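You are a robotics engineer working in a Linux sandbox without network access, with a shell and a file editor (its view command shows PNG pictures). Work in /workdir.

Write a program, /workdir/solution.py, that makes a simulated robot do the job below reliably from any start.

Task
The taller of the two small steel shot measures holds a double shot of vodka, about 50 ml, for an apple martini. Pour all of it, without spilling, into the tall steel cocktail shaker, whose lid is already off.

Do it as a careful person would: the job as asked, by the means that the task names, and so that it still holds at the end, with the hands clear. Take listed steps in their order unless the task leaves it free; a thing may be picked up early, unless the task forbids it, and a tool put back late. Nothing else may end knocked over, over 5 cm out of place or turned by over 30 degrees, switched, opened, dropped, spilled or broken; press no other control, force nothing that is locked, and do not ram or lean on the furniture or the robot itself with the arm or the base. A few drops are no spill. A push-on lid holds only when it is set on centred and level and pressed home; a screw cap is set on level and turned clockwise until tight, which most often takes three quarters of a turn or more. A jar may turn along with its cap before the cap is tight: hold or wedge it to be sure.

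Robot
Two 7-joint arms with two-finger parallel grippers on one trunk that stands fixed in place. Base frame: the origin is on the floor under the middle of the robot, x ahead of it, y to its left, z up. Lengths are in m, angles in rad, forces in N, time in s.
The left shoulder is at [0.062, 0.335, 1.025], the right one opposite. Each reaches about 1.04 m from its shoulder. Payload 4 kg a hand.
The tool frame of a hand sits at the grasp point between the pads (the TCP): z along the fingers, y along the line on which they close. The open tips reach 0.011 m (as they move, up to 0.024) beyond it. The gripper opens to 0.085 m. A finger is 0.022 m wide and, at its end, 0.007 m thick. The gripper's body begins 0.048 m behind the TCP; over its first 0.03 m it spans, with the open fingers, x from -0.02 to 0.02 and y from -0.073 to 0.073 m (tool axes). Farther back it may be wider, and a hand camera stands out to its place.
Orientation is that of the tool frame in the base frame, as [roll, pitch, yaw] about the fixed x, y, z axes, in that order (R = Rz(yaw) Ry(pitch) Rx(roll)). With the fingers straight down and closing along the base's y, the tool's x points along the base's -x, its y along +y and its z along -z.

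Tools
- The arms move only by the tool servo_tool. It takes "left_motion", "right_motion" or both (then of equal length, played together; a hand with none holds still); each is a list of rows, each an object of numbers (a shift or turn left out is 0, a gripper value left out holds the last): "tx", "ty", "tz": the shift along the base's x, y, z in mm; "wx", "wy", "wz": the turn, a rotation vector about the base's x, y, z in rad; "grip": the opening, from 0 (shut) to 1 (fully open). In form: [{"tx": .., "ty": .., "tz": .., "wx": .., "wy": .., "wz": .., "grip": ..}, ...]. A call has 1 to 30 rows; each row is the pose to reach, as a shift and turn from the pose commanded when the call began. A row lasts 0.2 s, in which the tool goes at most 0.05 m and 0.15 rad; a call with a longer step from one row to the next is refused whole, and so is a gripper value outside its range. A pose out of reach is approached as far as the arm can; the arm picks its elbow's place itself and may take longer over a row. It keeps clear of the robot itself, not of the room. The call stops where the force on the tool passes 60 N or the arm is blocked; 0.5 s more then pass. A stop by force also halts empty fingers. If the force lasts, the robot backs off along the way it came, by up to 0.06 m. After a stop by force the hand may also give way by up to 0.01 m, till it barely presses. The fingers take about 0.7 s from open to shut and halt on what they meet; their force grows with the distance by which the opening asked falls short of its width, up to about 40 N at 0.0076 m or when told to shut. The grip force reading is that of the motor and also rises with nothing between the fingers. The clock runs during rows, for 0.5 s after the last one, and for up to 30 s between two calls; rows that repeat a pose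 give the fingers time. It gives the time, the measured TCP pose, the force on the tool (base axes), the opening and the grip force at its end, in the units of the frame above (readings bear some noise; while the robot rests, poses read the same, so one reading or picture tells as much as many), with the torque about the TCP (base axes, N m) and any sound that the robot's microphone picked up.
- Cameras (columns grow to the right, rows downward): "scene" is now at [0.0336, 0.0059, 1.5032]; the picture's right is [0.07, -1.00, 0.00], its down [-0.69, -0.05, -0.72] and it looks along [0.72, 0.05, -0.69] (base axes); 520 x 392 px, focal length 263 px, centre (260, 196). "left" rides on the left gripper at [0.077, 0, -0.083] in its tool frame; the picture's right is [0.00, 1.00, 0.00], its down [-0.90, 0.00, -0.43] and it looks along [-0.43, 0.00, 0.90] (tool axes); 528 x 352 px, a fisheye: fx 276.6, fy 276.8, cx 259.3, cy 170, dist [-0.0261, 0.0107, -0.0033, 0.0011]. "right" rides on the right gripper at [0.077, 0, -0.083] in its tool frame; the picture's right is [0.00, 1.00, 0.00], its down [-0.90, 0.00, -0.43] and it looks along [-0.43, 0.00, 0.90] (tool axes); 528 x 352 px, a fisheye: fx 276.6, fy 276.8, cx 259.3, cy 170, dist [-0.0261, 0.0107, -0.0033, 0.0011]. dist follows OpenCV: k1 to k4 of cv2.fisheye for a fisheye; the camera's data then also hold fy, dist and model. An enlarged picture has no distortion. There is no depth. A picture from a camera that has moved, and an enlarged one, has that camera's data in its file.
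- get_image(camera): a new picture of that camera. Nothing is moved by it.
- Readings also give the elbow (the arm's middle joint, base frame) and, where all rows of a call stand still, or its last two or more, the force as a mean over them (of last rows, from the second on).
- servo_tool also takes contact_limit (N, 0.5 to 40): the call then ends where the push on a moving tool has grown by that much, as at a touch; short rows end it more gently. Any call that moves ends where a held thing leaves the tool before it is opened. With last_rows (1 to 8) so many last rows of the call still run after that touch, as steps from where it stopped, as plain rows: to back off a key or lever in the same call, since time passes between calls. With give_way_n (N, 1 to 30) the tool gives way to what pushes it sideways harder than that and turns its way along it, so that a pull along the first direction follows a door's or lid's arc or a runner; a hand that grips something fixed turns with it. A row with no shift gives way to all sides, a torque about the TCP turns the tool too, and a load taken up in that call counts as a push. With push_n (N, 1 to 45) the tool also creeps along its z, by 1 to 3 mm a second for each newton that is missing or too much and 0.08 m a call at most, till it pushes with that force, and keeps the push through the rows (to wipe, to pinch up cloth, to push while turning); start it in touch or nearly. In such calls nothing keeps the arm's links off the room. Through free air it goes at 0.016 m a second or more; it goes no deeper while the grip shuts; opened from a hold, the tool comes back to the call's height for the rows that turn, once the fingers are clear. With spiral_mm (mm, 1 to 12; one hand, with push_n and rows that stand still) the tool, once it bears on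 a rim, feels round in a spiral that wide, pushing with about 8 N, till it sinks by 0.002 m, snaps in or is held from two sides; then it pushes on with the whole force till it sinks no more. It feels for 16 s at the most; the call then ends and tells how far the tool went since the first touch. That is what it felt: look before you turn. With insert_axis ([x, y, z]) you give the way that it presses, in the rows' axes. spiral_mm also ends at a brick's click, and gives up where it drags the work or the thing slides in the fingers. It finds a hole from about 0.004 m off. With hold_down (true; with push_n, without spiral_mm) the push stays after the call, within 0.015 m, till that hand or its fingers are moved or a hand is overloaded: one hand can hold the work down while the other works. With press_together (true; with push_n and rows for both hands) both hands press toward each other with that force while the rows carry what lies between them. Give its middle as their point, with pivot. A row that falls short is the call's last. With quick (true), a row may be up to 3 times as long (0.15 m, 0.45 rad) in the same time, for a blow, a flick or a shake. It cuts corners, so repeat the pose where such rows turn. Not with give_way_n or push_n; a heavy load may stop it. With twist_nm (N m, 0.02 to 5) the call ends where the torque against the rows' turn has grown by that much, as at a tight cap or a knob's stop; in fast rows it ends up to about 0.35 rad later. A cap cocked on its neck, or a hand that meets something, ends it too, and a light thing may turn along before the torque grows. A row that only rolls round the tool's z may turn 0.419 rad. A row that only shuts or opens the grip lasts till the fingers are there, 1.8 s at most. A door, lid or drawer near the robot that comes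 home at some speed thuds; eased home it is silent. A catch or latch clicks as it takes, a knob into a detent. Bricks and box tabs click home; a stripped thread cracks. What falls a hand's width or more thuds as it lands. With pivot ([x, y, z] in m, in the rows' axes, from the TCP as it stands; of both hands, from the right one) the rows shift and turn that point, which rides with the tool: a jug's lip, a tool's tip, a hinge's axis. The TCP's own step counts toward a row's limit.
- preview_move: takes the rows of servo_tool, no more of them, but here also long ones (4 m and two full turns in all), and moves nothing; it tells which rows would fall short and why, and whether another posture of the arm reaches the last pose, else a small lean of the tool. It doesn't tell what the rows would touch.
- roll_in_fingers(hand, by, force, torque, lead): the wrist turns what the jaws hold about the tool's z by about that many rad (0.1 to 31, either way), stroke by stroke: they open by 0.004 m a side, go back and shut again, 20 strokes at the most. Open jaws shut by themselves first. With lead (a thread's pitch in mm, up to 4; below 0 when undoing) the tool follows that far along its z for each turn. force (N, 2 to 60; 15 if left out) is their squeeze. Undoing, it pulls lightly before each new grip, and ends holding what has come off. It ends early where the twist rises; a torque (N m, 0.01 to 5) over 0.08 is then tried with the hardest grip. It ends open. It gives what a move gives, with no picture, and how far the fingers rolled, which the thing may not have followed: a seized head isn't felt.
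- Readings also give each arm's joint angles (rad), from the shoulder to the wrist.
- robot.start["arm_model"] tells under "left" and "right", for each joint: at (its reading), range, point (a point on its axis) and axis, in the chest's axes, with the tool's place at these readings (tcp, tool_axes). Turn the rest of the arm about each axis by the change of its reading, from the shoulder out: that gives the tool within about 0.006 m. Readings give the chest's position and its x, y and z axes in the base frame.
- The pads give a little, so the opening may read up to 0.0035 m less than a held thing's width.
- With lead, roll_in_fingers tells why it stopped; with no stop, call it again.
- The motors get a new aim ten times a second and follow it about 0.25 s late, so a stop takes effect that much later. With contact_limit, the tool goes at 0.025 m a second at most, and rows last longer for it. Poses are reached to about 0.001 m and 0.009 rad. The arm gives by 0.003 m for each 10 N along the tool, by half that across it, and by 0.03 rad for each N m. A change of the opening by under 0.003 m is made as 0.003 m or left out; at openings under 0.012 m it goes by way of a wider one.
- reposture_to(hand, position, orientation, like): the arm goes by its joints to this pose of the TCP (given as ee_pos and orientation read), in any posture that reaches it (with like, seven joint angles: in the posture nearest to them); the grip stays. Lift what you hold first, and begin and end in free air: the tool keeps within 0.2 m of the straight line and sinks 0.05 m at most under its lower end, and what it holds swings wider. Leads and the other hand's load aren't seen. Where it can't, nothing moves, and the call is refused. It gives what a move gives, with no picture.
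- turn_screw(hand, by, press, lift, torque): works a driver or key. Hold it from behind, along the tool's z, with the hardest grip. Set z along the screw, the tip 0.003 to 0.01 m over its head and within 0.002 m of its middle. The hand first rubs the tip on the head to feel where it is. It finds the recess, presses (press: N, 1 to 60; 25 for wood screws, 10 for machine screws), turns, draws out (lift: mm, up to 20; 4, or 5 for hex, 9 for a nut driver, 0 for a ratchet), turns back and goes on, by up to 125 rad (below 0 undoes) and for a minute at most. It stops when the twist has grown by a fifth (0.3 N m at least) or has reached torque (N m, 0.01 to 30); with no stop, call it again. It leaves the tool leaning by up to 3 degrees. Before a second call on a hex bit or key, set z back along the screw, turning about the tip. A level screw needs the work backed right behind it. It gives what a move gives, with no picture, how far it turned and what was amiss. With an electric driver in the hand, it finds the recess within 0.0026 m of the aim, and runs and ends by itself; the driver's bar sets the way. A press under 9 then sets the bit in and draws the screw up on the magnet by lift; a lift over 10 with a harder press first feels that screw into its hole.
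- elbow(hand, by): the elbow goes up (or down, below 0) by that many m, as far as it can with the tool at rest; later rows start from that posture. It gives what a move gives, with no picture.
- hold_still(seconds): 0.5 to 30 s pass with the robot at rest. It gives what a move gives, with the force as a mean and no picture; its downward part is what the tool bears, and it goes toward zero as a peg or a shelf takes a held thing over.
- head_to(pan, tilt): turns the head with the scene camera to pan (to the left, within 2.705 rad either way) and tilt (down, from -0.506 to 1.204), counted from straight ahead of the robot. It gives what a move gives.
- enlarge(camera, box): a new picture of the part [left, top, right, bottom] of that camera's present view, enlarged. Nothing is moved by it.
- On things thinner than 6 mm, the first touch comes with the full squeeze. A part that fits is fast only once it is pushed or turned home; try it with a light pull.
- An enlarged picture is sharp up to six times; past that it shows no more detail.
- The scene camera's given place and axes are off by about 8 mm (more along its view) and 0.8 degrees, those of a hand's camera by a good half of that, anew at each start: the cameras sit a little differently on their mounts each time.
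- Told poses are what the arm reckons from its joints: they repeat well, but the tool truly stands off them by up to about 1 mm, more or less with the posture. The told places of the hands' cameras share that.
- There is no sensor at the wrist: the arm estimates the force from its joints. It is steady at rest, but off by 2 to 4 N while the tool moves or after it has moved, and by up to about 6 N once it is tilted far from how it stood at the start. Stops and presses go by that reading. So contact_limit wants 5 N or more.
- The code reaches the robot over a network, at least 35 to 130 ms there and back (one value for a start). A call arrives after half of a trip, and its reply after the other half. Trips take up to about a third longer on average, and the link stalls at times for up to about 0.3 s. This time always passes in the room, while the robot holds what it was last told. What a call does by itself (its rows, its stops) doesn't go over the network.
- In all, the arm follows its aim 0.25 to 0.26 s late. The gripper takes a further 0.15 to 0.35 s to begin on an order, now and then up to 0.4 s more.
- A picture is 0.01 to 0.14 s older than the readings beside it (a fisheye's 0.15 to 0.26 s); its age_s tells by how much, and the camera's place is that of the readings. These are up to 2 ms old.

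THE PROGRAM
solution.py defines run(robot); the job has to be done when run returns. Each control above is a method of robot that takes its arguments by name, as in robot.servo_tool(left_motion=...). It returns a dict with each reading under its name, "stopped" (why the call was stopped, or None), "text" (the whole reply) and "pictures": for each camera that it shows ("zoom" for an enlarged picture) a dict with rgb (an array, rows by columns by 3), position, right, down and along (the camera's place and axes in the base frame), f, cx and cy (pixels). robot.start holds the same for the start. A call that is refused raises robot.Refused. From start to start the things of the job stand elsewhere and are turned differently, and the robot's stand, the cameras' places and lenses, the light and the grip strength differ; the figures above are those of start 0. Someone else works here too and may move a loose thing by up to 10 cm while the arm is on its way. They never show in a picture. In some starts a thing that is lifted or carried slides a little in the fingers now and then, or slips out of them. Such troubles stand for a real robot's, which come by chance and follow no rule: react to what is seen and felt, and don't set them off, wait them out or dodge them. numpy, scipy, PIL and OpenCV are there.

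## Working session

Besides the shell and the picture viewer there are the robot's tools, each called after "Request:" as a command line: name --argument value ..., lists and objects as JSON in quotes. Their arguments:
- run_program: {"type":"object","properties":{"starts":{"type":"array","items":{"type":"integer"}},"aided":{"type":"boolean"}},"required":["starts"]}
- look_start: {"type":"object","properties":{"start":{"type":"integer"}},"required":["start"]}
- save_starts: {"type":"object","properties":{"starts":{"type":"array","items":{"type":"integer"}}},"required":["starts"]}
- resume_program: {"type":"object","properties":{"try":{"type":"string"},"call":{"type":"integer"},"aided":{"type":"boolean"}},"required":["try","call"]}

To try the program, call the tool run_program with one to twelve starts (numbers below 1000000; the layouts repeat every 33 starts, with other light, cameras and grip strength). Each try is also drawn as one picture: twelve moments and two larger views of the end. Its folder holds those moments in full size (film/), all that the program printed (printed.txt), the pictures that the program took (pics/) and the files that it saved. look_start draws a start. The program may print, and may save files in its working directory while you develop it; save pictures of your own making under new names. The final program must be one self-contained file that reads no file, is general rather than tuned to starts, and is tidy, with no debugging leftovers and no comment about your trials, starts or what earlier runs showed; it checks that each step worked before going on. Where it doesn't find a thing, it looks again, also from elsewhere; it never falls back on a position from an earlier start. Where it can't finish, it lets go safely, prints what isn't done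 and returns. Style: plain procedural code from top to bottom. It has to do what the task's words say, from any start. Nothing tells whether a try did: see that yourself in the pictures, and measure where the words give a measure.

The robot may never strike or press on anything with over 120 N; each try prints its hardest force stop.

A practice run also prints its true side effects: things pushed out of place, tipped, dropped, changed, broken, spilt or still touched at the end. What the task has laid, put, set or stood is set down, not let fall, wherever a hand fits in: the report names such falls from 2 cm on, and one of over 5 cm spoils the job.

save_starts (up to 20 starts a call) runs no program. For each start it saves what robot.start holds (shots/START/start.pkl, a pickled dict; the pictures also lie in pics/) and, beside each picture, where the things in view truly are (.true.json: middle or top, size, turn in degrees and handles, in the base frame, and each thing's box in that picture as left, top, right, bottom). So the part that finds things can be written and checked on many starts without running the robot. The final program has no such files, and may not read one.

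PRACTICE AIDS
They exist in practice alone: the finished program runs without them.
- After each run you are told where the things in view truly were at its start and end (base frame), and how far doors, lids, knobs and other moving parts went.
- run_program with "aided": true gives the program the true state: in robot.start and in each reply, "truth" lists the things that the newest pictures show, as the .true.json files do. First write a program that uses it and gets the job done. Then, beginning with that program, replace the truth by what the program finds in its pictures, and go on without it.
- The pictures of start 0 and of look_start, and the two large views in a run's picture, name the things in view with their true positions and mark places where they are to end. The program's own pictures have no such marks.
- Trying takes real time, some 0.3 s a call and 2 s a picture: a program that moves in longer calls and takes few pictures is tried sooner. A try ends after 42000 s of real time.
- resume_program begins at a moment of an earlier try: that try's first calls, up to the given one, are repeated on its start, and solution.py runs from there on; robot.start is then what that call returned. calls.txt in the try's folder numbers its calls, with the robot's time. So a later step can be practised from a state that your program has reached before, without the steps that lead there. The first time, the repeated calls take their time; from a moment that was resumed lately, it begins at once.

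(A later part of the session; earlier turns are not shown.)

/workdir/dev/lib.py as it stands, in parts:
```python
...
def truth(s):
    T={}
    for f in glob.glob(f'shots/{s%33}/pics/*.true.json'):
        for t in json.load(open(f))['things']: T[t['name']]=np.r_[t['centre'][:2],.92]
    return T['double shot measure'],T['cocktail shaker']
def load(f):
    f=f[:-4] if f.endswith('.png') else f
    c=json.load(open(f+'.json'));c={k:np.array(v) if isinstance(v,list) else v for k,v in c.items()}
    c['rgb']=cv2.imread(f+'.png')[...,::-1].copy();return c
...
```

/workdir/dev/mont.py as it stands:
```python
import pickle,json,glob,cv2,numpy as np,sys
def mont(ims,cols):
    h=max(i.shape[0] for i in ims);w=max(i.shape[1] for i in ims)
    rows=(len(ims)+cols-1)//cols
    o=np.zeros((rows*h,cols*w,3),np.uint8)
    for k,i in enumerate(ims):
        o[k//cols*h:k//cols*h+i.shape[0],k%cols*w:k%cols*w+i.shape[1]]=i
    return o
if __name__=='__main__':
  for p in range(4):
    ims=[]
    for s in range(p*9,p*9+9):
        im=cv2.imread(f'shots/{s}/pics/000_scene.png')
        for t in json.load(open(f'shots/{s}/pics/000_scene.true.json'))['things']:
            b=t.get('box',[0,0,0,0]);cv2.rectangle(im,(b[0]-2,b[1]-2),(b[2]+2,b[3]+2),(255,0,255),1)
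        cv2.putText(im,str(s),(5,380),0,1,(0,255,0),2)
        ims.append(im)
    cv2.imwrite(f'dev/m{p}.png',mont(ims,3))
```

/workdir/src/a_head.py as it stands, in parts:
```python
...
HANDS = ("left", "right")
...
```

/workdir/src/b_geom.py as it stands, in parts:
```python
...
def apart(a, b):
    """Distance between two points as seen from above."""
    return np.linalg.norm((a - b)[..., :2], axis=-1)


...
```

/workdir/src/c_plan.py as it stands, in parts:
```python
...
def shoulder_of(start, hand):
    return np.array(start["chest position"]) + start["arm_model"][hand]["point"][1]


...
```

```bash
cd /workdir; cat src/f_look.py src/g_job.py; cat dev/wrap.py
```

```text
# ---------------------------------------------------------------- looking

def corrected(job, camera, picture):
    if camera not in job["offsets"]:
        return picture
    return dict(picture, position=picture["position"] + pose_of(job, camera)[1] @ job["offsets"][camera])


def whole_view(job, camera):
    picture = job["robot"].get_image(camera=camera)["pictures"][camera]
    if camera == "scene":
        job["scene"] = picture
    return corrected(job, camera, picture)


def camera_now(job, camera):
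    """The data of a camera where it now is, without a new picture."""
    if camera == "scene":
        return job["scene"]
    picture = job["start"]["pictures"][camera]
    then, now = pose_of({"readings": job["start"]}, camera), pose_of(job, camera)
    rotation = now[1] @ then[1].T
    axes = {name: rotation @ picture[name] for name in ("right", "down", "along")}
    return corrected(job, camera, dict(picture, position=now[0] + rotation @ (picture["position"] - then[0]), **axes))


def cover_of(job, camera):
    """Balls (base frame) on the parts of the arms that may hide something from a camera."""
    cover = []
    for hand in HANDS:
        place, rotation = pose_of(job, hand)
        balls = hand_balls(job["readings"][hand + "_opening"], job["held"] if hand == job["hand"] else None)
        balls = balls[balls[:, 2] > -0.07] if hand == camera else balls
        cover.append(np.c_[place + balls[:, :3] @ rotation.T, balls[:, 3]])
        joints = arm_at(job["start"], hand, job["readings"][hand + "_joint angles"])[2][0]
        links = np.linspace(joints[[1, 3]], joints[[3, 5]], 9).reshape(-1, 3)
        cover.append(np.c_[links, np.full(len(links), 0.06)])
    return np.vstack(cover)


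def in_sight(job, camera, vessel, foot):
    """Whether enough of the mouth of a vessel at this place would show to a camera."""
    view = camera_now(job, camera)
    points, _, parts = outline(vessel, foot, UP, view["position"])
    shown = in_frame(view, project(view, points)) & ~behind_balls(view["position"], points, cover_of(job, camera))
    return shown[parts == "mouth"].mean() > 0.35


def close_view(job, camera, vessel, foot, margin, axis=UP):
    """An enlarged picture of a vessel's place and a margin round it."""
    view = camera_now(job, camera)
    size = np.array(view["rgb"].shape[1::-1])
    pixels = np.clip(project(view, outline(vessel, foot, axis, view["position"])[0]), 0, size)
    half = np.ptp(pixels, axis=0).max() / 2 + margin * view["f"] / np.linalg.norm(foot - view["position"])
    half = np.clip(half, 33, size[1] / 2)
    middle = np.clip((pixels.min(0) + pixels.max(0)) / 2, half, size - half)
    box = np.r_[middle - half, middle + half].round().astype(int).tolist()
    return corrected(job, camera, job["robot"].enlarge(camera=camera, box=box)["pictures"]["zoom"])


def seen_at(job, camera, vessel, foot, margin):
    """The vessel's foot if a close look shows it within a margin of this place, else None."""
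    picture = close_view(job, camera, vessel, foot, margin)
    quality, best = vessels_in(picture, vessel, foot, margin, cover_of(job, camera), 4)[0]
    if quality < GOOD_FIT:
        return None
    near = camera in job["offsets"] and np.linalg.norm(best - picture["position"]) < 0.4
    return best if near else np.r_[best[:2], foot[2]]


def seen_near(job, camera, vessel, middle, span):
    """The vessel's foot if it shows within a span of a place and a close look bears that out, else None."""
    for quality, foot in vessels_in(whole_view(job, camera), vessel, middle, span, cover_of(job, camera), 20)[:3]:
        foot = seen_at(job, camera, vessel, np.r_[foot[:2], middle[2]], 0.02) if quality > 0.42 else None
        if foot is not None:
            return foot
    return None


def search(job, vessel):
    """Look for a vessel all over the worktop: with the head, turning it, then with the hands' cameras."""
    first = job["start"]["head pan, tilt"][0]
    for pan in first + np.array([0, -0.55, 0.55, -1.1, 1.1]):
        if np.abs(np.subtract(job["readings"]["head pan, tilt"], [pan, 0.65])).max() > 0.02:
            job["readings"] = job["robot"].head_to(pan=float(pan), tilt=0.65)
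        foot = seen_near(job, "scene", vessel, np.array([0.7 * np.cos(pan), 0.7 * np.sin(pan), WORKTOP]), 0.55)
        if foot is not None:
            return foot
    for hand in HANDS:
        for direction in first + np.array([0, -0.6, 0.6]):
            if take_posture(job, hand, folded(job["start"], hand, direction) - [0, 0, 0, 0, 0, 0.8, 0]):
                ahead = pose_of(job, hand)[0][:2] + 0.1 * np.array([np.cos(direction), np.sin(direction)])
                foot = seen_near(job, hand, vessel, np.r_[ahead, WORKTOP], 0.45)
                if foot is not None:
                    break
        park(job, hand)
        if foot is not None:
            return foot
    raise RuntimeError(f"the {vessel['name']} is nowhere to be seen standing")


def look_again(job, vessel, foot, cameras):
    """Where a vessel now stands that was last seen at a place; None if none of the cameras shows it."""
    for camera in cameras:
        if camera == "scene" and abs(bearing(foot) - job["readings"]["head pan, tilt"][0]) > 0.45:
            job["readings"] = job["robot"].head_to(pan=float(bearing(foot)), tilt=0.65)
            whole_view(job, camera)
        found = seen_at(job, camera, vessel, foot, 0.035) if in_sight(job, camera, vessel, foot) else None
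        if found is None:
            found = seen_near(job, camera, vessel, foot, 0.16)
        if found is not None:
            return found
    return None


def calibrate(job, hand):
    """Learn where the hand's camera really sits, if that is still unknown; tells whether it is known."""
    if hand not in job["offsets"]:
        offset = camera_offset(whole_view(job, hand), pose_of(job, hand), job["readings"][hand + "_opening"])
        if offset is not None:
            job["offsets"][hand] = offset
    return hand in job["offsets"]


def still_held(job):
    """Feel and look whether the measure is in the fingers, and note how it lies there now."""
    if job["held"] is None or abs(job["readings"][job["hand"] + "_opening"] - 2 * MEASURE["foot"]) > 0.008:
        job["held"] = None
        return False
    pose, (foot, axis) = pose_of(job), job["held"]
    picture = close_view(job, job["hand"], MEASURE, pose[0] + pose[1] @ foot, 0.02, pose[1] @ axis)
    new_foot, new_axis = held_in(picture, pose, job["held"]) or job["held"]
    shift = new_foot - foot + GRIP_HEIGHT * (new_axis - axis)
    if np.linalg.norm(new_axis - axis) > 0.035:
        job["held"] = new_foot, new_axis
    elif np.linalg.norm(shift) > 0.0035:
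        job["held"] = foot + shift, axis
    return True


# ---------------------------------------------------------------- the job

def hover(job):
    """Bring the better suited hand above the measure, posed so that the whole job is within reach."""
    start = job["start"]
    for plan in whole_plans(start, job["measure"], job["shaker"])[:6]:
        hand = plan["hand"]
        if job["hand"] not in (None, hand):
            park(job, job["hand"])
        job["hand"] = hand
        above, before, around = approach_poses(job["measure"], plan["heading"], plan["pitch"])
        if np.linalg.norm(pose_of(job)[0] - above[0]) > 0.3:
            take_posture(job, hand, folded(start, hand, bearing(above[0] - shoulder_of(start, hand))))
        if not take_posture(job, hand, plan["joints"]):
            continue
        for _, heading, lip in plan["pours"][:4]:
            rest = carry_poses(plan["lifted"], plan["held"], heading, lip, job["shaker"])
            if reachable(job, [before, around, plan["lifted"]] + rest):
                return plan
    raise RuntimeError("neither arm can both take the measure and tip it over the shaker")


def follow_shaker(job, cameras):
    """Look where the shaker stands now; tells whether it was seen."""
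    shaker = look_again(job, SHAKER, job["shaker"], cameras)
    if shaker is not None:
        job["shaker"] = np.r_[shaker[:2], job["measure"][2]]
    return shaker is not None


def follow_measure(job, leeway):
    """Look where the measure stands now; tells whether that is within a leeway of where it stood."""
    measure = look_again(job, MEASURE, job["measure"], [job["hand"]])
    if measure is None:
        return False
    moved = apart(measure, job["measure"])
    job["measure"] = measure
    return moved < leeway


def rise(job):
    """Take the open hand straight up, over the top of the shaker."""
    place, rotation = pose_of(job)
    glide(job, (np.r_[place[:2], max(place[2], job["measure"][2] + 0.24)], rotation))


def reach_around(job, plan):
    """Bring the open fingers round the measure, looking at every stage; False if things have moved."""
    hand = job["hand"]
    balls = hand_balls(FULL_OPENING)
    calibrate(job, hand)
    if not follow_measure(job, 0.05):
        return False
    for stage, part in ((0, 0.45), (0, 1), (1, 1)):
        if apart(job["shaker"], pose_of(job)[0]) < 0.35:
            follow_shaker(job, [hand, "scene"])
        poses = approach_poses(job["measure"], plan["heading"], plan["pitch"])
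        target = part_way(poses[stage], poses[stage + 1], part)
        way = [part_way(pose_of(job), target, share) for share in (0.25, 0.5, 0.75, 1)]
        if min(hand_gap(pose, balls, job["shaker"]) for pose in way) < 0.004 or not glide(job, target):
            return False
        calibrate(job, hand)
        if not follow_measure(job, 0.02):
            return False
    for _ in range(3):
        target = approach_poses(job["measure"], plan["heading"], plan["pitch"])[2]
        off = np.abs((target[0] - pose_of(job)[0]) @ target[1])
        if np.all(off < [0.002, 0.0005, 0.002]):
            break
        if not (glide(job, target) and follow_measure(job, 0.005)):
            return False
    return True


def take_measure(job):
    """Close the fingers on the standing measure, in small steps so as not to jolt it."""
    for _ in range(6):
        plan = hover(job)
        hand = job["hand"]
        if reach_around(job, plan):
            width = 2 * MEASURE["foot"]
            set_fingers(job, width + np.array([0.035, 0.022, 0.0099]))
            for step in (0.0066, 0.0033, 0.0, -0.0033, -0.0066, -width):
                set_fingers(job, [width + step])
            job["held"] = in_tool(pose_of(job), job["measure"])
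            job["heading"] = plan["heading"]
            if still_held(job):
                return
            set_fingers(job, [FULL_OPENING])
        rise(job)
        measure = look_again(job, MEASURE, job["measure"], [hand, "scene"])
        if measure is None:
            park(job, hand)
            measure = search(job, MEASURE)
        job["measure"] = measure
        follow_shaker(job, [hand, "scene"])
    raise RuntimeError("the fingers did not get hold of the measure")


def heading_of(job):
    return bearing(pose_of(job)[1][:, 2])


def lift(job):
    """Raise the measure, upright, until its foot clears the shaker's rim; False if it has left the fingers."""
    place, rotation = pose_of(job)
    foot = place + rotation @ job["held"][0]
    foot[2] = job["shaker"][2] + CARRY_HEIGHT
    arrived = glide(job, standing(job["held"], heading_of(job), foot), pace=0.4)
    if still_held(job) and not arrived:
        raise RuntimeError("the measure could not be lifted")
    return job["held"] is not None


def choose_pour(job):
    """Heading and lip of the best pour that the arm can reach from where it is."""
    hand, held, shaker = job["hand"], job["held"], job["shaker"]
    pose, joints = pose_of(job), np.array(job["readings"][hand + "_joint angles"])
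    for _, heading, lip in pour_plans(job["start"], hand, joints, pose, held, shaker)[:12]:
        if reachable(job, carry_poses(pose, held, heading, lip, shaker)):
            return heading, lip
    raise RuntimeError("the shaker is out of reach for pouring")


def carry_to_shaker(job):
    """Bring the measure beside the shaker's mouth and see it there. Gives the pour, or None if the measure is lost."""
    hand = job["hand"]
    follow_shaker(job, [camera for camera in (hand, "scene") if in_sight(job, camera, SHAKER, job["shaker"])])
    for _ in range(5):
        heading, lip = choose_pour(job)
        glide(job, waiting_pose(job["held"], heading, lip, job["shaker"]))
        if not still_held(job):
            return None
        if follow_shaker(job, [hand]):
            if np.linalg.norm(waiting_pose(job["held"], heading, lip, job["shaker"])[0] - pose_of(job)[0]) < 0.04:
                return heading, lip
        elif not follow_shaker(job, ["scene"]):
            place, rotation = pose_of(job)
            glide(job, (place - 0.1 * rotation[:, 2], rotation))
            if not follow_shaker(job, [hand, "scene"]):
                break
    raise RuntimeError("the shaker's mouth could not be seen from close by")


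def tilt_of(job):
    return np.arccos(np.clip((pose_of(job)[1] @ job["held"][1])[2], -1, 1))


def tilt_through(job, heading, lip, first, last):
    """Bring the measure over the shaker and take it from one tilt to another, in one movement."""
    tilts = np.linspace(first, last, int(abs(last - first) / TILT_STEP) + 2)
    poses = [pouring_pose(job["held"], heading, lip, job["shaker"], tilt) for tilt in tilts]
    return play(job, straight(pose_of(job), poses[0]) + poses[1:])


def pour(job, heading, lip):
    """Tip the measure out, let it drain and right it; tells whether it hung mouth down over the shaker."""
    tilt = 0
    for _ in range(3):
        tilt_through(job, heading, lip, tilt, FULL_TILT)
        job["readings"] = job["robot"].hold_still(seconds=2.5)
        if not still_held(job):
            return False
        tilt = tilt_of(job)
        if tilt > EMPTY_TILT:
            break
    tilt_through(job, heading, lip, tilt, 0)
    return tilt > EMPTY_TILT


def put_back(job):
    """Stand the held measure where it stood, feeling for the worktop, then let go and draw the hand away."""
    hand, heading = job["hand"], job["heading"]
    if not (still_held(job) and lift(job)):
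        return
    spot = job["measure"].copy()
    while hand_gap(standing(job["held"], heading, spot), hand_balls(0.06, job["held"]), job["shaker"]) < 0.004:
        spot += 0.005 * unit(spot - job["shaker"])
    glide(job, standing(job["held"], heading, spot + CARRY_HEIGHT * UP))
    if not still_held(job):
        return
    glide(job, standing(job["held"], heading, spot + 0.012 * UP))
    if not still_held(job):
        return
    heights = np.arange(0.009, -0.016, -0.0015)
    play(job, [standing(job["held"], heading, spot + height * UP) for height in heights], contact_limit=6)
    set_fingers(job, [0.034, 0.038, 0.042, 0.05, 0.06, 0.06])
    job["held"], job["measure"] = None, spot


def run(robot):
    job = {"robot": robot, "start": robot.start, "readings": robot.start, "scene": robot.start["pictures"]["scene"],
           "offsets": {}, "hand": None, "held": None}
    poured = False
    try:
        for hand in HANDS:
            park(job, hand)
        job["measure"] = search(job, MEASURE)
        job["shaker"] = search(job, SHAKER)
        for _ in range(3):
            take_measure(job)
            way = lift(job) and carry_to_shaker(job)
            poured = bool(way) and pour(job, *way)
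            if job["held"] is not None:
                put_back(job)
            else:
                print("The measure slipped out of the fingers.")
                set_fingers(job, [FULL_OPENING])
            rise(job)
            set_fingers(job, [FULL_OPENING])
            measure = look_again(job, MEASURE, job["measure"], [job["hand"], "scene"])
            if measure is None:
                park(job, job["hand"])
                measure = search(job, MEASURE)
            job["measure"] = measure
            if poured:
                break
        print("Done: the vodka is in the shaker and the measure stands again." if poured
              else "Not done: the measure was not emptied into the shaker.")
    except (RuntimeError, robot.Refused) as trouble:
        print(f"Not done: {trouble}.")
        if job["held"] is not None:
            put_back(job)
            rise(job)


# ---- development logging
import pickle as _pk, time as _tm, traceback as _tb
np.set_printoptions(precision=4, suppress=True, linewidth=220)
_LOG = []; _S = {"T": {}, "n": 0}
class _Proxy:
    def __init__(s, r): s._r = r; s.start = r.start; s.Refused = r.Refused; _S["last"] = r.start
    def __getattr__(s, name):
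        def f(**kw):
            _S["n"] += 1
            try: r = getattr(s._r, name)(**kw)
            except s.Refused as e:
                print("  #%d %s REFUSED %s" % (_S["n"], name, e)); raise
            for t in r.get("truth") or []:
                if t["name"] in ("double shot measure", "cocktail shaker"):
                    o = _S["T"].get(t["name"])
                    if o and (np.linalg.norm(np.subtract(o["centre"], t["centre"])) > .004) and (t["name"][0] == "c" or not _S.get("job", {}).get("held")):
                        print("  MOVED", t["name"], o["centre"], t["centre"], "at call", _S["n"])
                    _S["T"][t["name"]] = t
            if "time" in r:
                _S["last"] = r
                h = kw.get("hand") or ("left" if "left_motion" in kw else "right" if "right_motion" in kw else _S.get("job", {}).get("hand") or "left")
                m = _S["T"].get("double shot measure"); rel = ""
                if m:
                    p, R = pose_of({"readings": r}, h); d = (np.array(m["centre"]) - p) @ R * 1000
                    if np.linalg.norm(d) < 300: rel = "cup %s tilt %s" % (d.round(1), m["tilt"])
                print("  #%d %s[%d] t=%.1f %s %s q=%s open %.4f F%s %s %s %s" % (_S["n"], name, len(kw.get(h + "_motion", [])), r["time"], h, r[h + "_ee_pos"], np.round(r[h + "_joint angles"], 2).tolist(), r[h + "_opening"], r[h + "_force"], rel, r["stopped"] or "", [(k, v) for k, v in r.items() if "reach" in k or "sound" in k or "heard" in k] or ""))
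            elif name == "preview_move": print("  #%d preview" % _S["n"], r["text"][:200])
            if r.get("pictures"):
                job = _S.get("job", {})
                _LOG.append(dict(n=_S["n"], name=name, kw=kw, truth=dict(_S["T"]), stage=list(_S.get("stack", [])), hand=job.get("hand"), held=job.get("held"), offsets=dict(job.get("offsets", {})), measure=job.get("measure"), shaker=job.get("shaker"),
                                 readings={k: v for k, v in _S["last"].items() if k not in ("pictures", "arm_model", "text")}))
            return r
        return f
def _trace(name, show):
    g = globals()[name]
    def f(*a, **k):
        if isinstance(a[0], dict) and "robot" in a[0]: _S["job"] = a[0]
        _S.setdefault("stack", []).append(name)
        try: r = g(*a, **k)
        finally: _S["stack"].pop()
        print(name, show(a, r)); return r
    globals()[name] = f
def _err(v, f):
    t = _S["T"].get("cocktail shaker" if v is SHAKER else "double shot measure")
    return "None" if f is None else "%s" % f + (" err %s" % ((f - np.r_[t["centre"][:2], t["foot_top_z"][0]]) * 1000).round(1) if t else "")
_trace("vessels_in", lambda a, r: "#%d %s %s" % (_S["n"], a[1]["name"], [round(float(q), 2) for q, f in r[:3]]))
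_trace("seen_at", lambda a, r: "%s %s %s" % (a[1], a[2]["name"], _err(a[2], r)))
_trace("camera_offset", lambda a, r: r)
_trace("still_held", lambda a, r: r and "c %s tilt %.1f" % (((a[0]["held"][0] + .038 * a[0]["held"][1]) * 1000).round(1), np.degrees(tilt_of(a[0]))))
_trace("hover", lambda a, r: r and "%s cost %.2f head %.0f pitch %.0f" % (r["hand"], r["cost"], *np.degrees([r["heading"], r["pitch"]])))
_trace("choose_pour", lambda a, r: r and np.degrees(r).round())
for _n in ("reach_around", "lift", "pour", "put_back"): _trace(_n, lambda a, r: r)
_run = run
def _inspect(job):
    hand = job["hand"]
    if hand is None or job["held"] is not None: return
    _S["stack"] = ["inspect"]
    h = bearing(job["shaker"] - shoulder_of(job["start"], hand))
    R = facing(h, np.radians(35)); p = job["shaker"] + UP * 0.2 + 0.0 * R[:, 2]
    q, miss, _ = arm_toward(job["start"], hand, np.array([[folded(job["start"], hand, h)[0], .4, 0, 1.5, 0, 0.2, 0]]), p, R[None], 40)
    place, rot = pose_of(job)
    if reachable(job, [part_way((place, rot), (p, R), f) for f in (.25, .5, .75, 1)]): glide(job, (p, R))
    else: glide(job, (p + 0.02 * unit(rot[:, 2] * [1, 1, 0]), rot))
    close_view(job, hand, SHAKER, job["shaker"], 0.06)
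def run(robot):
    t = _tm.time()
    try:
        _run(_Proxy(robot))
        if INSPECT: _inspect(_S["job"])
    finally:
        _pk.dump(_LOG, open("log.pkl", "wb")); print("real time %.0f" % (_tm.time() - t))
        print(" " * 2500)
```

```bash
cd /workdir; cat dev/lib.py dev/ed.py dev/log.sh dev/tplan.py dev/fits.py dev/xb.sh; cat dev/x1.py | head -60
```

```text
import pickle,json,glob,time,sys,os
os.chdir('/workdir');sys.path.insert(0,'/workdir/dev')
from mont import mont
exec(''.join(open(f).read() for f in sorted(glob.glob('src/[a-z]_*.py'))))
np.set_printoptions(precision=1,suppress=True,linewidth=200)
def truth(s):
    T={}
    for f in glob.glob(f'shots/{s%33}/pics/*.true.json'):
        for t in json.load(open(f))['things']: T[t['name']]=np.r_[t['centre'][:2],.92]
    return T['double shot measure'],T['cocktail shaker']
def load(f):
    f=f[:-4] if f.endswith('.png') else f
    c=json.load(open(f+'.json'));c={k:np.array(v) if isinstance(v,list) else v for k,v in c.items()}
    c['rgb']=cv2.imread(f+'.png')[...,::-1].copy();return c
def draw(pic,pts,im=None,col=(0,0,255)):
    im=pic['rgb'][...,::-1].copy() if im is None else im
    for u in project(pic,pts):
        if np.abs(u).max()<5000: cv2.circle(im,tuple(int(round(x*16)) for x in u),16,col,-1,cv2.LINE_AA,4)
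    return im

def entries(run):
    L=pickle.load(open(f'runs/{run}/log.pkl','rb'))
    files=[f for f in sorted(glob.glob(f'runs/{run}/pics/*.png')) if '/000_' not in f][-len(L):]
    for e,f in zip(L,files):
        e['file']=f; yield e
def pic_of(e): return corrected(e,e['kw']['camera'],load(e['file']))
import re
def sub(f,a,b):
    f='/workdir/src/'+f+'.py';s=open(f).read(); assert s.count(a)==1,(f,a,s.count(a)); open(f,'w').write(s.replace(a,b))
def fn(f,name,text):
    f='/workdir/src/'+f+'.py';s=open(f).read();a=s.index('def %s('%name);m=re.search(r'\n\n\n(def |# -)',s[a:]);b=a+m.start()+3 if m else len(s)
    open(f,'w').write(s[:a]+(text.strip('\n')+'\n\n\n' if text else '')+s[b:])
grep -v '^ *$' runs/$1/printed.txt | sed -E 's/ q=\[[^]]*\]//; s/ F\[[^]]*\]//; s/servo_tool/s/; s/double measure/M/; s/  +/ /g' | cut -c1-170
exec(open('/workdir/dev/lib.py').read())
from multiprocessing import Pool
st=pickle.load(open('shots/0/start.pkl','rb'))
def one(k):
    s=k%33;m,sh=truth(s);rng=np.random.default_rng(k)
    job={'start':st,'shaker':sh,'home':m,'measure':(m,UP),'vodka':'in the measure'}
    if sys.argv[1]=='pour':
        P=whole_plans(job)
        if not P: return s,'NONE'
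        p=P[0];o=p['onward'][0];pose=o['path'][5]
        _,q=trace(job,p['hand'],p['last_joints'][None],[o['path'][:6]])
        R=return_plans(job,p['hand'],q[0],pose,p['held'])
        return s,p['hand'][0],round(p['cost'],1),int(np.degrees(p['pitch'])),round(np.degrees(o['lip'])),len(R)
    while 1:
        c=m+rng.uniform(0,.8)*(sh-m)+np.r_[rng.normal(0,.04,2),.0184]
        if apart(c,sh)>.075: break
    a=rng.uniform(-np.pi,np.pi);ax=toward(bearing(c)+a);job.update(measure=(c-.038*ax,ax),vodka='in the shaker')
    P=whole_plans(job)
    return s,round(np.hypot(*c[:2]),2),round(np.degrees(a)),round(apart(c,sh),2),(P[0]['hand'][0],round(np.degrees(P[0]['pitch'])),round(P[0]['cost'],1)) if P else 'NONE g%d'%sum(len(grip_plans(job,h)) for h in HANDS)
t=time.time()
with Pool(os.cpu_count()) as p: R=p.map(one,range(int(sys.argv[2])))
if sys.argv[1]=='pour': print('; '.join(' '.join(map(str,r)) for r in R))
else:
    print('; '.join(' '.join(map(str,r)) for r in R if 'NONE' in r[-1]));print(sum('NONE' in r[-1] for r in R),len(R))
    import collections;print(collections.Counter(r[-1][:2] for r in R))
print(time.time()-t,os.cpu_count())
exec(open('/workdir/dev/lib.py').read())
# fits.py S|M run:call ...
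V=SHAKER if sys.argv[1]=='S' else MEASURE
ims=[]
for a in sys.argv[2:]:
    run,n=a.split(':')
    L=pickle.load(open(f'runs/{run}/log.pkl','rb'))
    files=[f for f in sorted(glob.glob(f'runs/{run}/pics/*.png')) if '/000_' not in f][-len(L):]
    st=pickle.load(open('shots/0/start.pkl','rb'))
    for e,f in zip(L,files):
        if e['n']!=int(n): continue
        p=load(f);cam=e['kw']['camera'];job=dict(e,start=st);p=corrected(job,cam,p)
        t=e.get("shaker" if V is SHAKER else "measure")
        if t is None: t=truth(int(run.split('start')[1]))[V is SHAKER]
        cov=cover_of(job,cam)
        r=vessels_in(p,V,t,.035,cov,4);print(a,f,[(round(float(q),2),(x-t)*1000) for q,x in r])
        foot=r[0][1] if r else t
        v,parts,seen,on=fit_edges(p,lambda v:outline(V,foot+v,UP,p['position']),[.02,.02,.006],[V['mouth']*.04]*2,cov)
        pts=outline(V,foot+v,UP,p['position'])[0]
        im=draw(p,pts[on&seen],col=(0,255,0));im=draw(p,pts[~on&seen],im);im=draw(p,pts[~seen],im,(255,0,0));ims.append(im)
o=mont(ims,3);cv2.imwrite('dev/v.png',o)
cd /workdir; cat src/[a-z]_*.py dev/$1.py > solution.py; echo "EXP=$2" >> solution.py
python3 - >> solution.py <<'F'
import pickle,base64
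s=pickle.load(open('/workdir/shots/0/start.pkl','rb'))
for p in s['pictures'].values(): p['rgb']=p['rgb'].shape
print("START=%r"%base64.b64encode(pickle.dumps(s)))
F

np.set_printoptions(precision=3, suppress=True)
def level(job, tag):
    robot=job["robot"]; h=job["hand"]; held=job["held"]
    job["readings"]=robot.hold_still(seconds=2.0); pose=pose_of(job,h)
    p=close_view(job,h,dict(MEASURE,height=.002),pose[0]+pose[1]@(held[0]+.074*held[1]),0.004)
    def model(v):
        a,b,c=outline(MEASURE,pose[0]+pose[1]@(held[0]+v),pose[1]@held[1],p['position']);return a[:60],b[:60],c[:60]
    v,*_=fit_edges(p,model,[.001]*3,[.002,.0015,.001,.0005])
    ax=pose[1]@held[1];top=pose[0]+pose[1]@(held[0]+v)+.076*ax
    near=unit((p['position']-top)-((p['position']-top)@ax)*ax);side=np.cross(ax,near)
    a=np.radians(np.linspace(150,210,200));d=np.arange(-2,7,.02)/1000
    u=project(p,top+.0172*(np.outer(np.cos(a),near)+np.outer(np.sin(a),side))[None]-d[:,None,None]*ax)
    im=np.stack([sample(p['rgb'][...,k].astype(float),u) for k in (2,1,0)],-1)
    c=np.log(ndimage.gaussian_filter(im[...,2],(5,2))/ndimage.gaussian_filter(im[...,0],(5,2)));prof=np.median(c,1)
    w=np.maximum(prof[:170]-prof[:170].max()+.12,0);k0=int(round(np.average(np.arange(170),weights=w)))
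    wall=np.median(c[k0+55:k0+75],0);liq=np.percentile(c[k0+75:],15,axis=0);thr=ndimage.uniform_filter1d((wall+liq)/2,31)
    k1=k0+60+np.argmax(c[k0+60:]<thr,0)
    print("LEVEL",tag,"%.2f"%(np.median(k1-k0)*.02+17.2*near[2]),"iqr %.2f"%(np.ptp(np.percentile(k1,[25,75]))*.02),"t",job["readings"]["time"])
    cv2.imwrite("lv_%s.png"%tag,cv2.resize(np.clip((im/np.median(im[300:],(0,1))-1)*220+100,0,255).astype(np.uint8),(300,225)))
    p=close_view(job,h,MEASURE,pose[0]+pose[1]@held[0],0.025); cv2.imwrite("cup_%s.png"%tag,p["rgb"][...,::-1])
def mv(job,target,n,**o):
    now=pose_of(job,job["hand"]);job["readings"]=job["robot"].servo_tool(**rows_for(job,job["hand"],[part_way(now,target,x) for x in eased(np.arange(1,n+1)/n)]),**o)
def rp(job,target):
    h=job["hand"]
    job["readings"]=job["robot"].reposture_to(hand=h,position=target[0].tolist(),orientation=Rotation.from_matrix(target[1]).as_euler("xyz").tolist(),like=list(job["readings"][h+"_joint angles"]))
def run(robot):
    import pickle,base64
    st=pickle.loads(base64.b64decode(START))
    for p in st["pictures"].values(): p["rgb"]=np.zeros(p["rgb"],np.uint8)
    job={"robot":robot,"start":st,"readings":robot.start,"offsets":{"right":np.array([0.0018,0.005,0.0071])},"hand":"right"}
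    P=pose_of(job,"right");job["held"]=in_tool(P,np.array([0.6098,0.2250,0.92]))
    level(job,"0")
    A=(P[0]+.16*UP,P[1]);A0=(P[0]+.01*UP,P[1]);B=(A[0]+[.11,-.28,0],turn(-.3*UP)@P[1])
    kind,n=EXP[:2]
    go=lambda T:(rp(job,T) if n==0 else mv(job,T,abs(n),**({"quick":True} if n<0 else {})))
    if kind=="lift":
        go(A);level(job,"1")
        for _ in range(2): go(A0);go(A)
    else:
        mv(job,A,9);go(B);level(job,"1")
        for _ in range(2): go(A);go(B)
    level(job,"2")
```

```bash
cd /workdir; cat > dev/t9.py <<'E'
exec(open('/workdir/dev/lib.py').read())
st=pickle.load(open('shots/0/start.pkl','rb'))
np.set_printoptions(precision=3,suppress=True)
for h in HANDS:
    m=st['arm_model'][h]
    print(h,np.array(m['range']).tolist()); print(np.array(m['point'])); print(np.array(m['axis']),m['tcp'],m['at'])
for s in range(33):
    m,sh=truth(s)
    print(s,m[:2],sh[:2],'sep %.2f'%apart(m,sh),'M L/R %.2f %.2f'%tuple(apart(m,shoulder_of(st,h)) for h in HANDS),'S L/R %.2f %.2f'%tuple(apart(sh,shoulder_of(st,h)) for h in HANDS))
E
python3 dev/t9.py; for s in 3 4 5; do echo == $s; bash dev/log.sh 018_start$s | grep -n -A14 '^pour True' | cut -c1-200; done
```

```text
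left [[-3.05433, 3.05433], [-2.19911, 2.19911], [-3.05433, 3.05433], [0.03491, 2.53073], [-3.05433, 3.05433], [-2.04204, 2.04204], [-3.05433, 3.05433]]
[[ 0.06   0.33  -0.128]
 [ 0.062  0.335  0.   ]
 [ 0.076  0.336  0.21 ]
 [ 0.085  0.325  0.42 ]
 [ 0.247  0.226  0.507]
 [ 0.331  0.178  0.55 ]
 [ 0.331  0.178  0.383]]
[[ 0.     0.    -1.   ]
 [ 0.388  0.922  0.   ]
 [ 0.056 -0.024  0.998]
 [ 0.497  0.868 -0.007]
 [ 0.791 -0.45   0.415]
 [ 0.494  0.869  0.   ]
 [ 0.002 -0.001 -1.   ]] [0.3311, 0.1778, 0.241] [0.39828, 0.06109, -0.12217, 1.08228, 0.0082, 1.99596, 2.62148]
right [[-3.05433, 3.05433], [-2.19911, 2.19911], [-3.05433, 3.05433], [0.03491, 2.53073], [-3.05433, 3.05433], [-2.04204, 2.04204], [-3.05433, 3.05433]]
[[ 0.06  -0.33  -0.128]
 [ 0.063 -0.334  0.   ]
 [ 0.113 -0.302  0.202]
 [ 0.155 -0.26   0.404]
 [ 0.295 -0.139  0.5  ]
 [ 0.367 -0.079  0.55 ]
 [ 0.367 -0.079  0.382]]
[[ 0.     0.     1.   ]
 [-0.626  0.78   0.   ]
 [-0.219 -0.176 -0.96 ]
 [-0.633  0.774  0.003]
 [-0.687 -0.56  -0.464]
 [-0.632  0.775 -0.   ]
 [-0.003 -0.002  1.   ]] [0.3679, -0.0785, 0.2401] [0.67649, 0.28466, -0.00908, 0.80407, 0.00314, 2.04971, 2.45899]
0 [0.608 0.225] [ 0.79  -0.087] sep 0.36 M L/R 0.56 0.78 S L/R 0.84 0.77
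1 [ 0.553 -0.353] [ 0.509 -0.541] sep 0.19 M L/R 0.85 0.49 S L/R 0.98 0.49
2 [0.819 0.11 ] [ 0.904 -0.113] sep 0.24 M L/R 0.79 0.88 S L/R 0.95 0.87
3 [0.569 0.077] [0.813 0.034] sep 0.25 M L/R 0.57 0.65 S L/R 0.81 0.84
4 [0.601 0.069] [ 0.895 -0.122] sep 0.35 M L/R 0.60 0.67 S L/R 0.95 0.86
5 [ 0.486 -0.202] [ 0.539 -0.639] sep 0.44 M L/R 0.68 0.44 S L/R 1.08 0.56
6 [ 0.689 -0.125] [0.706 0.087] sep 0.21 M L/R 0.78 0.66 S L/R 0.69 0.77
7 [ 0.416 -0.271] [ 0.374 -0.846] sep 0.58 M L/R 0.70 0.36 S L/R 1.22 0.60
8 [0.863 0.053] [ 0.944 -0.008] sep 0.10 M L/R 0.85 0.89 S L/R 0.95 0.94
9 [0.646 0.169] [ 0.733 -0.025] sep 0.21 M L/R 0.61 0.77 S L/R 0.76 0.74
10 [0.897 0.055] [ 0.687 -0.018] sep 0.22 M L/R 0.88 0.92 S L/R 0.72 0.70
11 [ 0.382 -0.295] [ 0.536 -0.528] sep 0.28 M L/R 0.71 0.32 S L/R 0.98 0.51
12 [ 0.72  -0.022] [ 0.931 -0.016] sep 0.21 M L/R 0.75 0.73 S L/R 0.94 0.92
13 [ 0.536 -0.153] [ 0.539 -0.73 ] sep 0.58 M L/R 0.68 0.51 S L/R 1.17 0.62
14 [0.555 0.296] [ 0.728 -0.028] sep 0.37 M L/R 0.49 0.80 S L/R 0.76 0.73
15 [0.67  0.148] [ 0.878 -0.085] sep 0.31 M L/R 0.64 0.77 S L/R 0.92 0.85
16 [0.61  0.217] [ 0.739 -0.153] sep 0.39 M L/R 0.56 0.78 S L/R 0.83 0.70
17 [0.652 0.006] [ 0.793 -0.043] sep 0.15 M L/R 0.68 0.68 S L/R 0.82 0.79
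18 [0.57  0.218] [ 0.738 -0.074] sep 0.34 M L/R 0.52 0.75 S L/R 0.79 0.72
19 [0.646 0.252] [0.723 0.093] sep 0.18 M L/R 0.59 0.83 S L/R 0.70 0.79
20 [0.594 0.089] [ 0.899 -0.064] sep 0.34 M L/R 0.59 0.68 S L/R 0.93 0.88
21 [ 0.708 -0.087] [ 0.804 -0.155] sep 0.12 M L/R 0.77 0.69 S L/R 0.89 0.76
22 [ 0.39  -0.379] [ 0.402 -0.869] sep 0.49 M L/R 0.79 0.33 S L/R 1.25 0.63
23 [0.564 0.166] [ 0.912 -0.047] sep 0.41 M L/R 0.53 0.71 S L/R 0.93 0.90
24 [0.704 0.129] [ 0.92  -0.077] sep 0.30 M L/R 0.67 0.79 S L/R 0.95 0.89
25 [0.742 0.092] [ 0.734 -0.079] sep 0.17 M L/R 0.72 0.80 S L/R 0.79 0.72
26 [0.634 0.252] [ 0.797 -0.071] sep 0.36 M L/R 0.58 0.82 S L/R 0.84 0.78
27 [ 0.359 -0.365] [ 0.591 -0.706] sep 0.41 M L/R 0.76 0.30 S L/R 1.17 0.65
28 [ 0.568 -0.405] [ 0.401 -0.809] sep 0.44 M L/R 0.90 0.51 S L/R 1.19 0.58
29 [ 0.424 -0.348] [ 0.617 -0.822] sep 0.51 M L/R 0.77 0.36 S L/R 1.28 0.74
30 [0.809 0.112] [ 0.801 -0.013] sep 0.13 M L/R 0.78 0.87 S L/R 0.82 0.80
31 [ 0.562 -0.561] [ 0.429 -0.628] sep 0.15 M L/R 1.03 0.55 S L/R 1.03 0.47
32 [0.536 0.193] [ 0.674 -0.158] sep 0.38 M L/R 0.49 0.71 S L/R 0.79 0.64
== 3
66:pour True
67-still_held c [-3.8 -0.6 8.7] tilt 0.2
68- #49 s[1] t=81.2 right [0.8062, 0.0298, 1.1221] open 0.0363 cup [-4.3 -0.3 5.9] tilt 0 
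69-still_held c [-3.8 -0.6 8.7] tilt 0.3
70-lift True
71- #51 s[9] t=83.9 right [0.565, 0.0742, 1.1208] open 0.0359 cup [-6.5 -0.6 5.1] tilt 1 
72-still_held c [-3.8 -0.6 8.7] tilt 0.5
73- #53 s[7] t=85.8 right [0.5656, 0.0741, 0.9908] open 0.0059 cup [ -8. -16. 66.7] tilt 6 stopped in row 6 (right hand): the held thing left the tool; the commanded pose is
74-still_held False
75-put_back None
76- MOVED double shot measure [0.611, 0.116, 0.96] [0.612, 0.112, 0.958] at call 54
77- #54 s[8] t=88.0 right [0.565, 0.0737, 1.1604] open 0.0000 cup [-168.6 -11.1 126.9] tilt 0 
78- #55 s[1] t=89.8 right [0.565, 0.0742, 1.1594] open 0.0851 cup [-167.7 -10.6 126.3] tilt 0 
79-vessels_in #56 M [0.93, 0.22, 0.08]
80-seen_at right M [0.6137 0.1153 0.9202] err [1.7 3.3 0.2]
== 4
55:pour True
56-still_held c [-8.1 0.1 11.6] tilt 0.3
57- #42 s[1] t=76.2 right [0.8865, -0.1254, 1.1288] open 0.0359 cup [-10.3 -0.3 12. ] tilt 0 
58-still_held c [-8.1 0.1 11.6] tilt 0.3
59-lift True
60- #44 s[12] t=78.6 right [0.6617, 0.0232, 1.129] open 0.0047 cup [-142.3 9.8 71.1] tilt 141 stopped in row 9 (right hand): the held thing left the tool; the commanded pose
61-still_held False
62-put_back None
63- MOVED double shot measure [0.66, 0.012, 0.97] [0.633, 0.001, 0.939] at call 45
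64- #45 s[3] t=79.7 right [0.6614, 0.0233, 1.1617] open 0.0000 cup [-211.9 11.9 76.5] tilt 90 
65- #46 s[1] t=81.3 right [0.6613, 0.0234, 1.1613] open 0.0853 cup [-211.5 12.1 76.3] tilt 90 
66-vessels_in #47 M [0.17, 0.0]
67-seen_at right M None
68-vessels_in #48 M [0.28, 0.27, 0.23]
69-vessels_in #49 M [0.15, 0.11, 0.05]
== 5
85:pour True
86-still_held c [-17.7 -2.3 12.6] tilt 0.1
87- #64 s[1] t=115.1 right [0.5359, -0.6448, 1.1399] open 0.0360 cup [-24.3 -0.3 14. ] tilt 5 
88-still_held c [-17.7 -2.3 12.6] tilt 0.3
89-lift True
90- #66 s[14] t=117.7 right [0.5028, -0.3463, 1.1406] open 0.0000 cup [-28.7 84.2 263.6] tilt 144 stopped in row 9 (right hand): the held thing left the tool; the commanded 
91-still_held False
92-put_back None
93- MOVED double shot measure [0.686, -0.237, 0.962] [0.588, 0.056, 0.939] at call 67
94- #67 s[3] t=118.8 right [0.5025, -0.346, 1.1651] open 0.0000 
95- MOVED double shot measure [0.588, 0.056, 0.939] [0.412, 0.422, 0.938] at call 68
96- #68 s[1] t=120.6 right [0.5025, -0.3459, 1.1652] open 0.0852 
97- MOVED double shot measure [0.412, 0.422, 0.938] [0.409, 0.43, 0.938] at call 69
98-vessels_in #69 M [0.04, 0.01]
99-seen_at right M None
```

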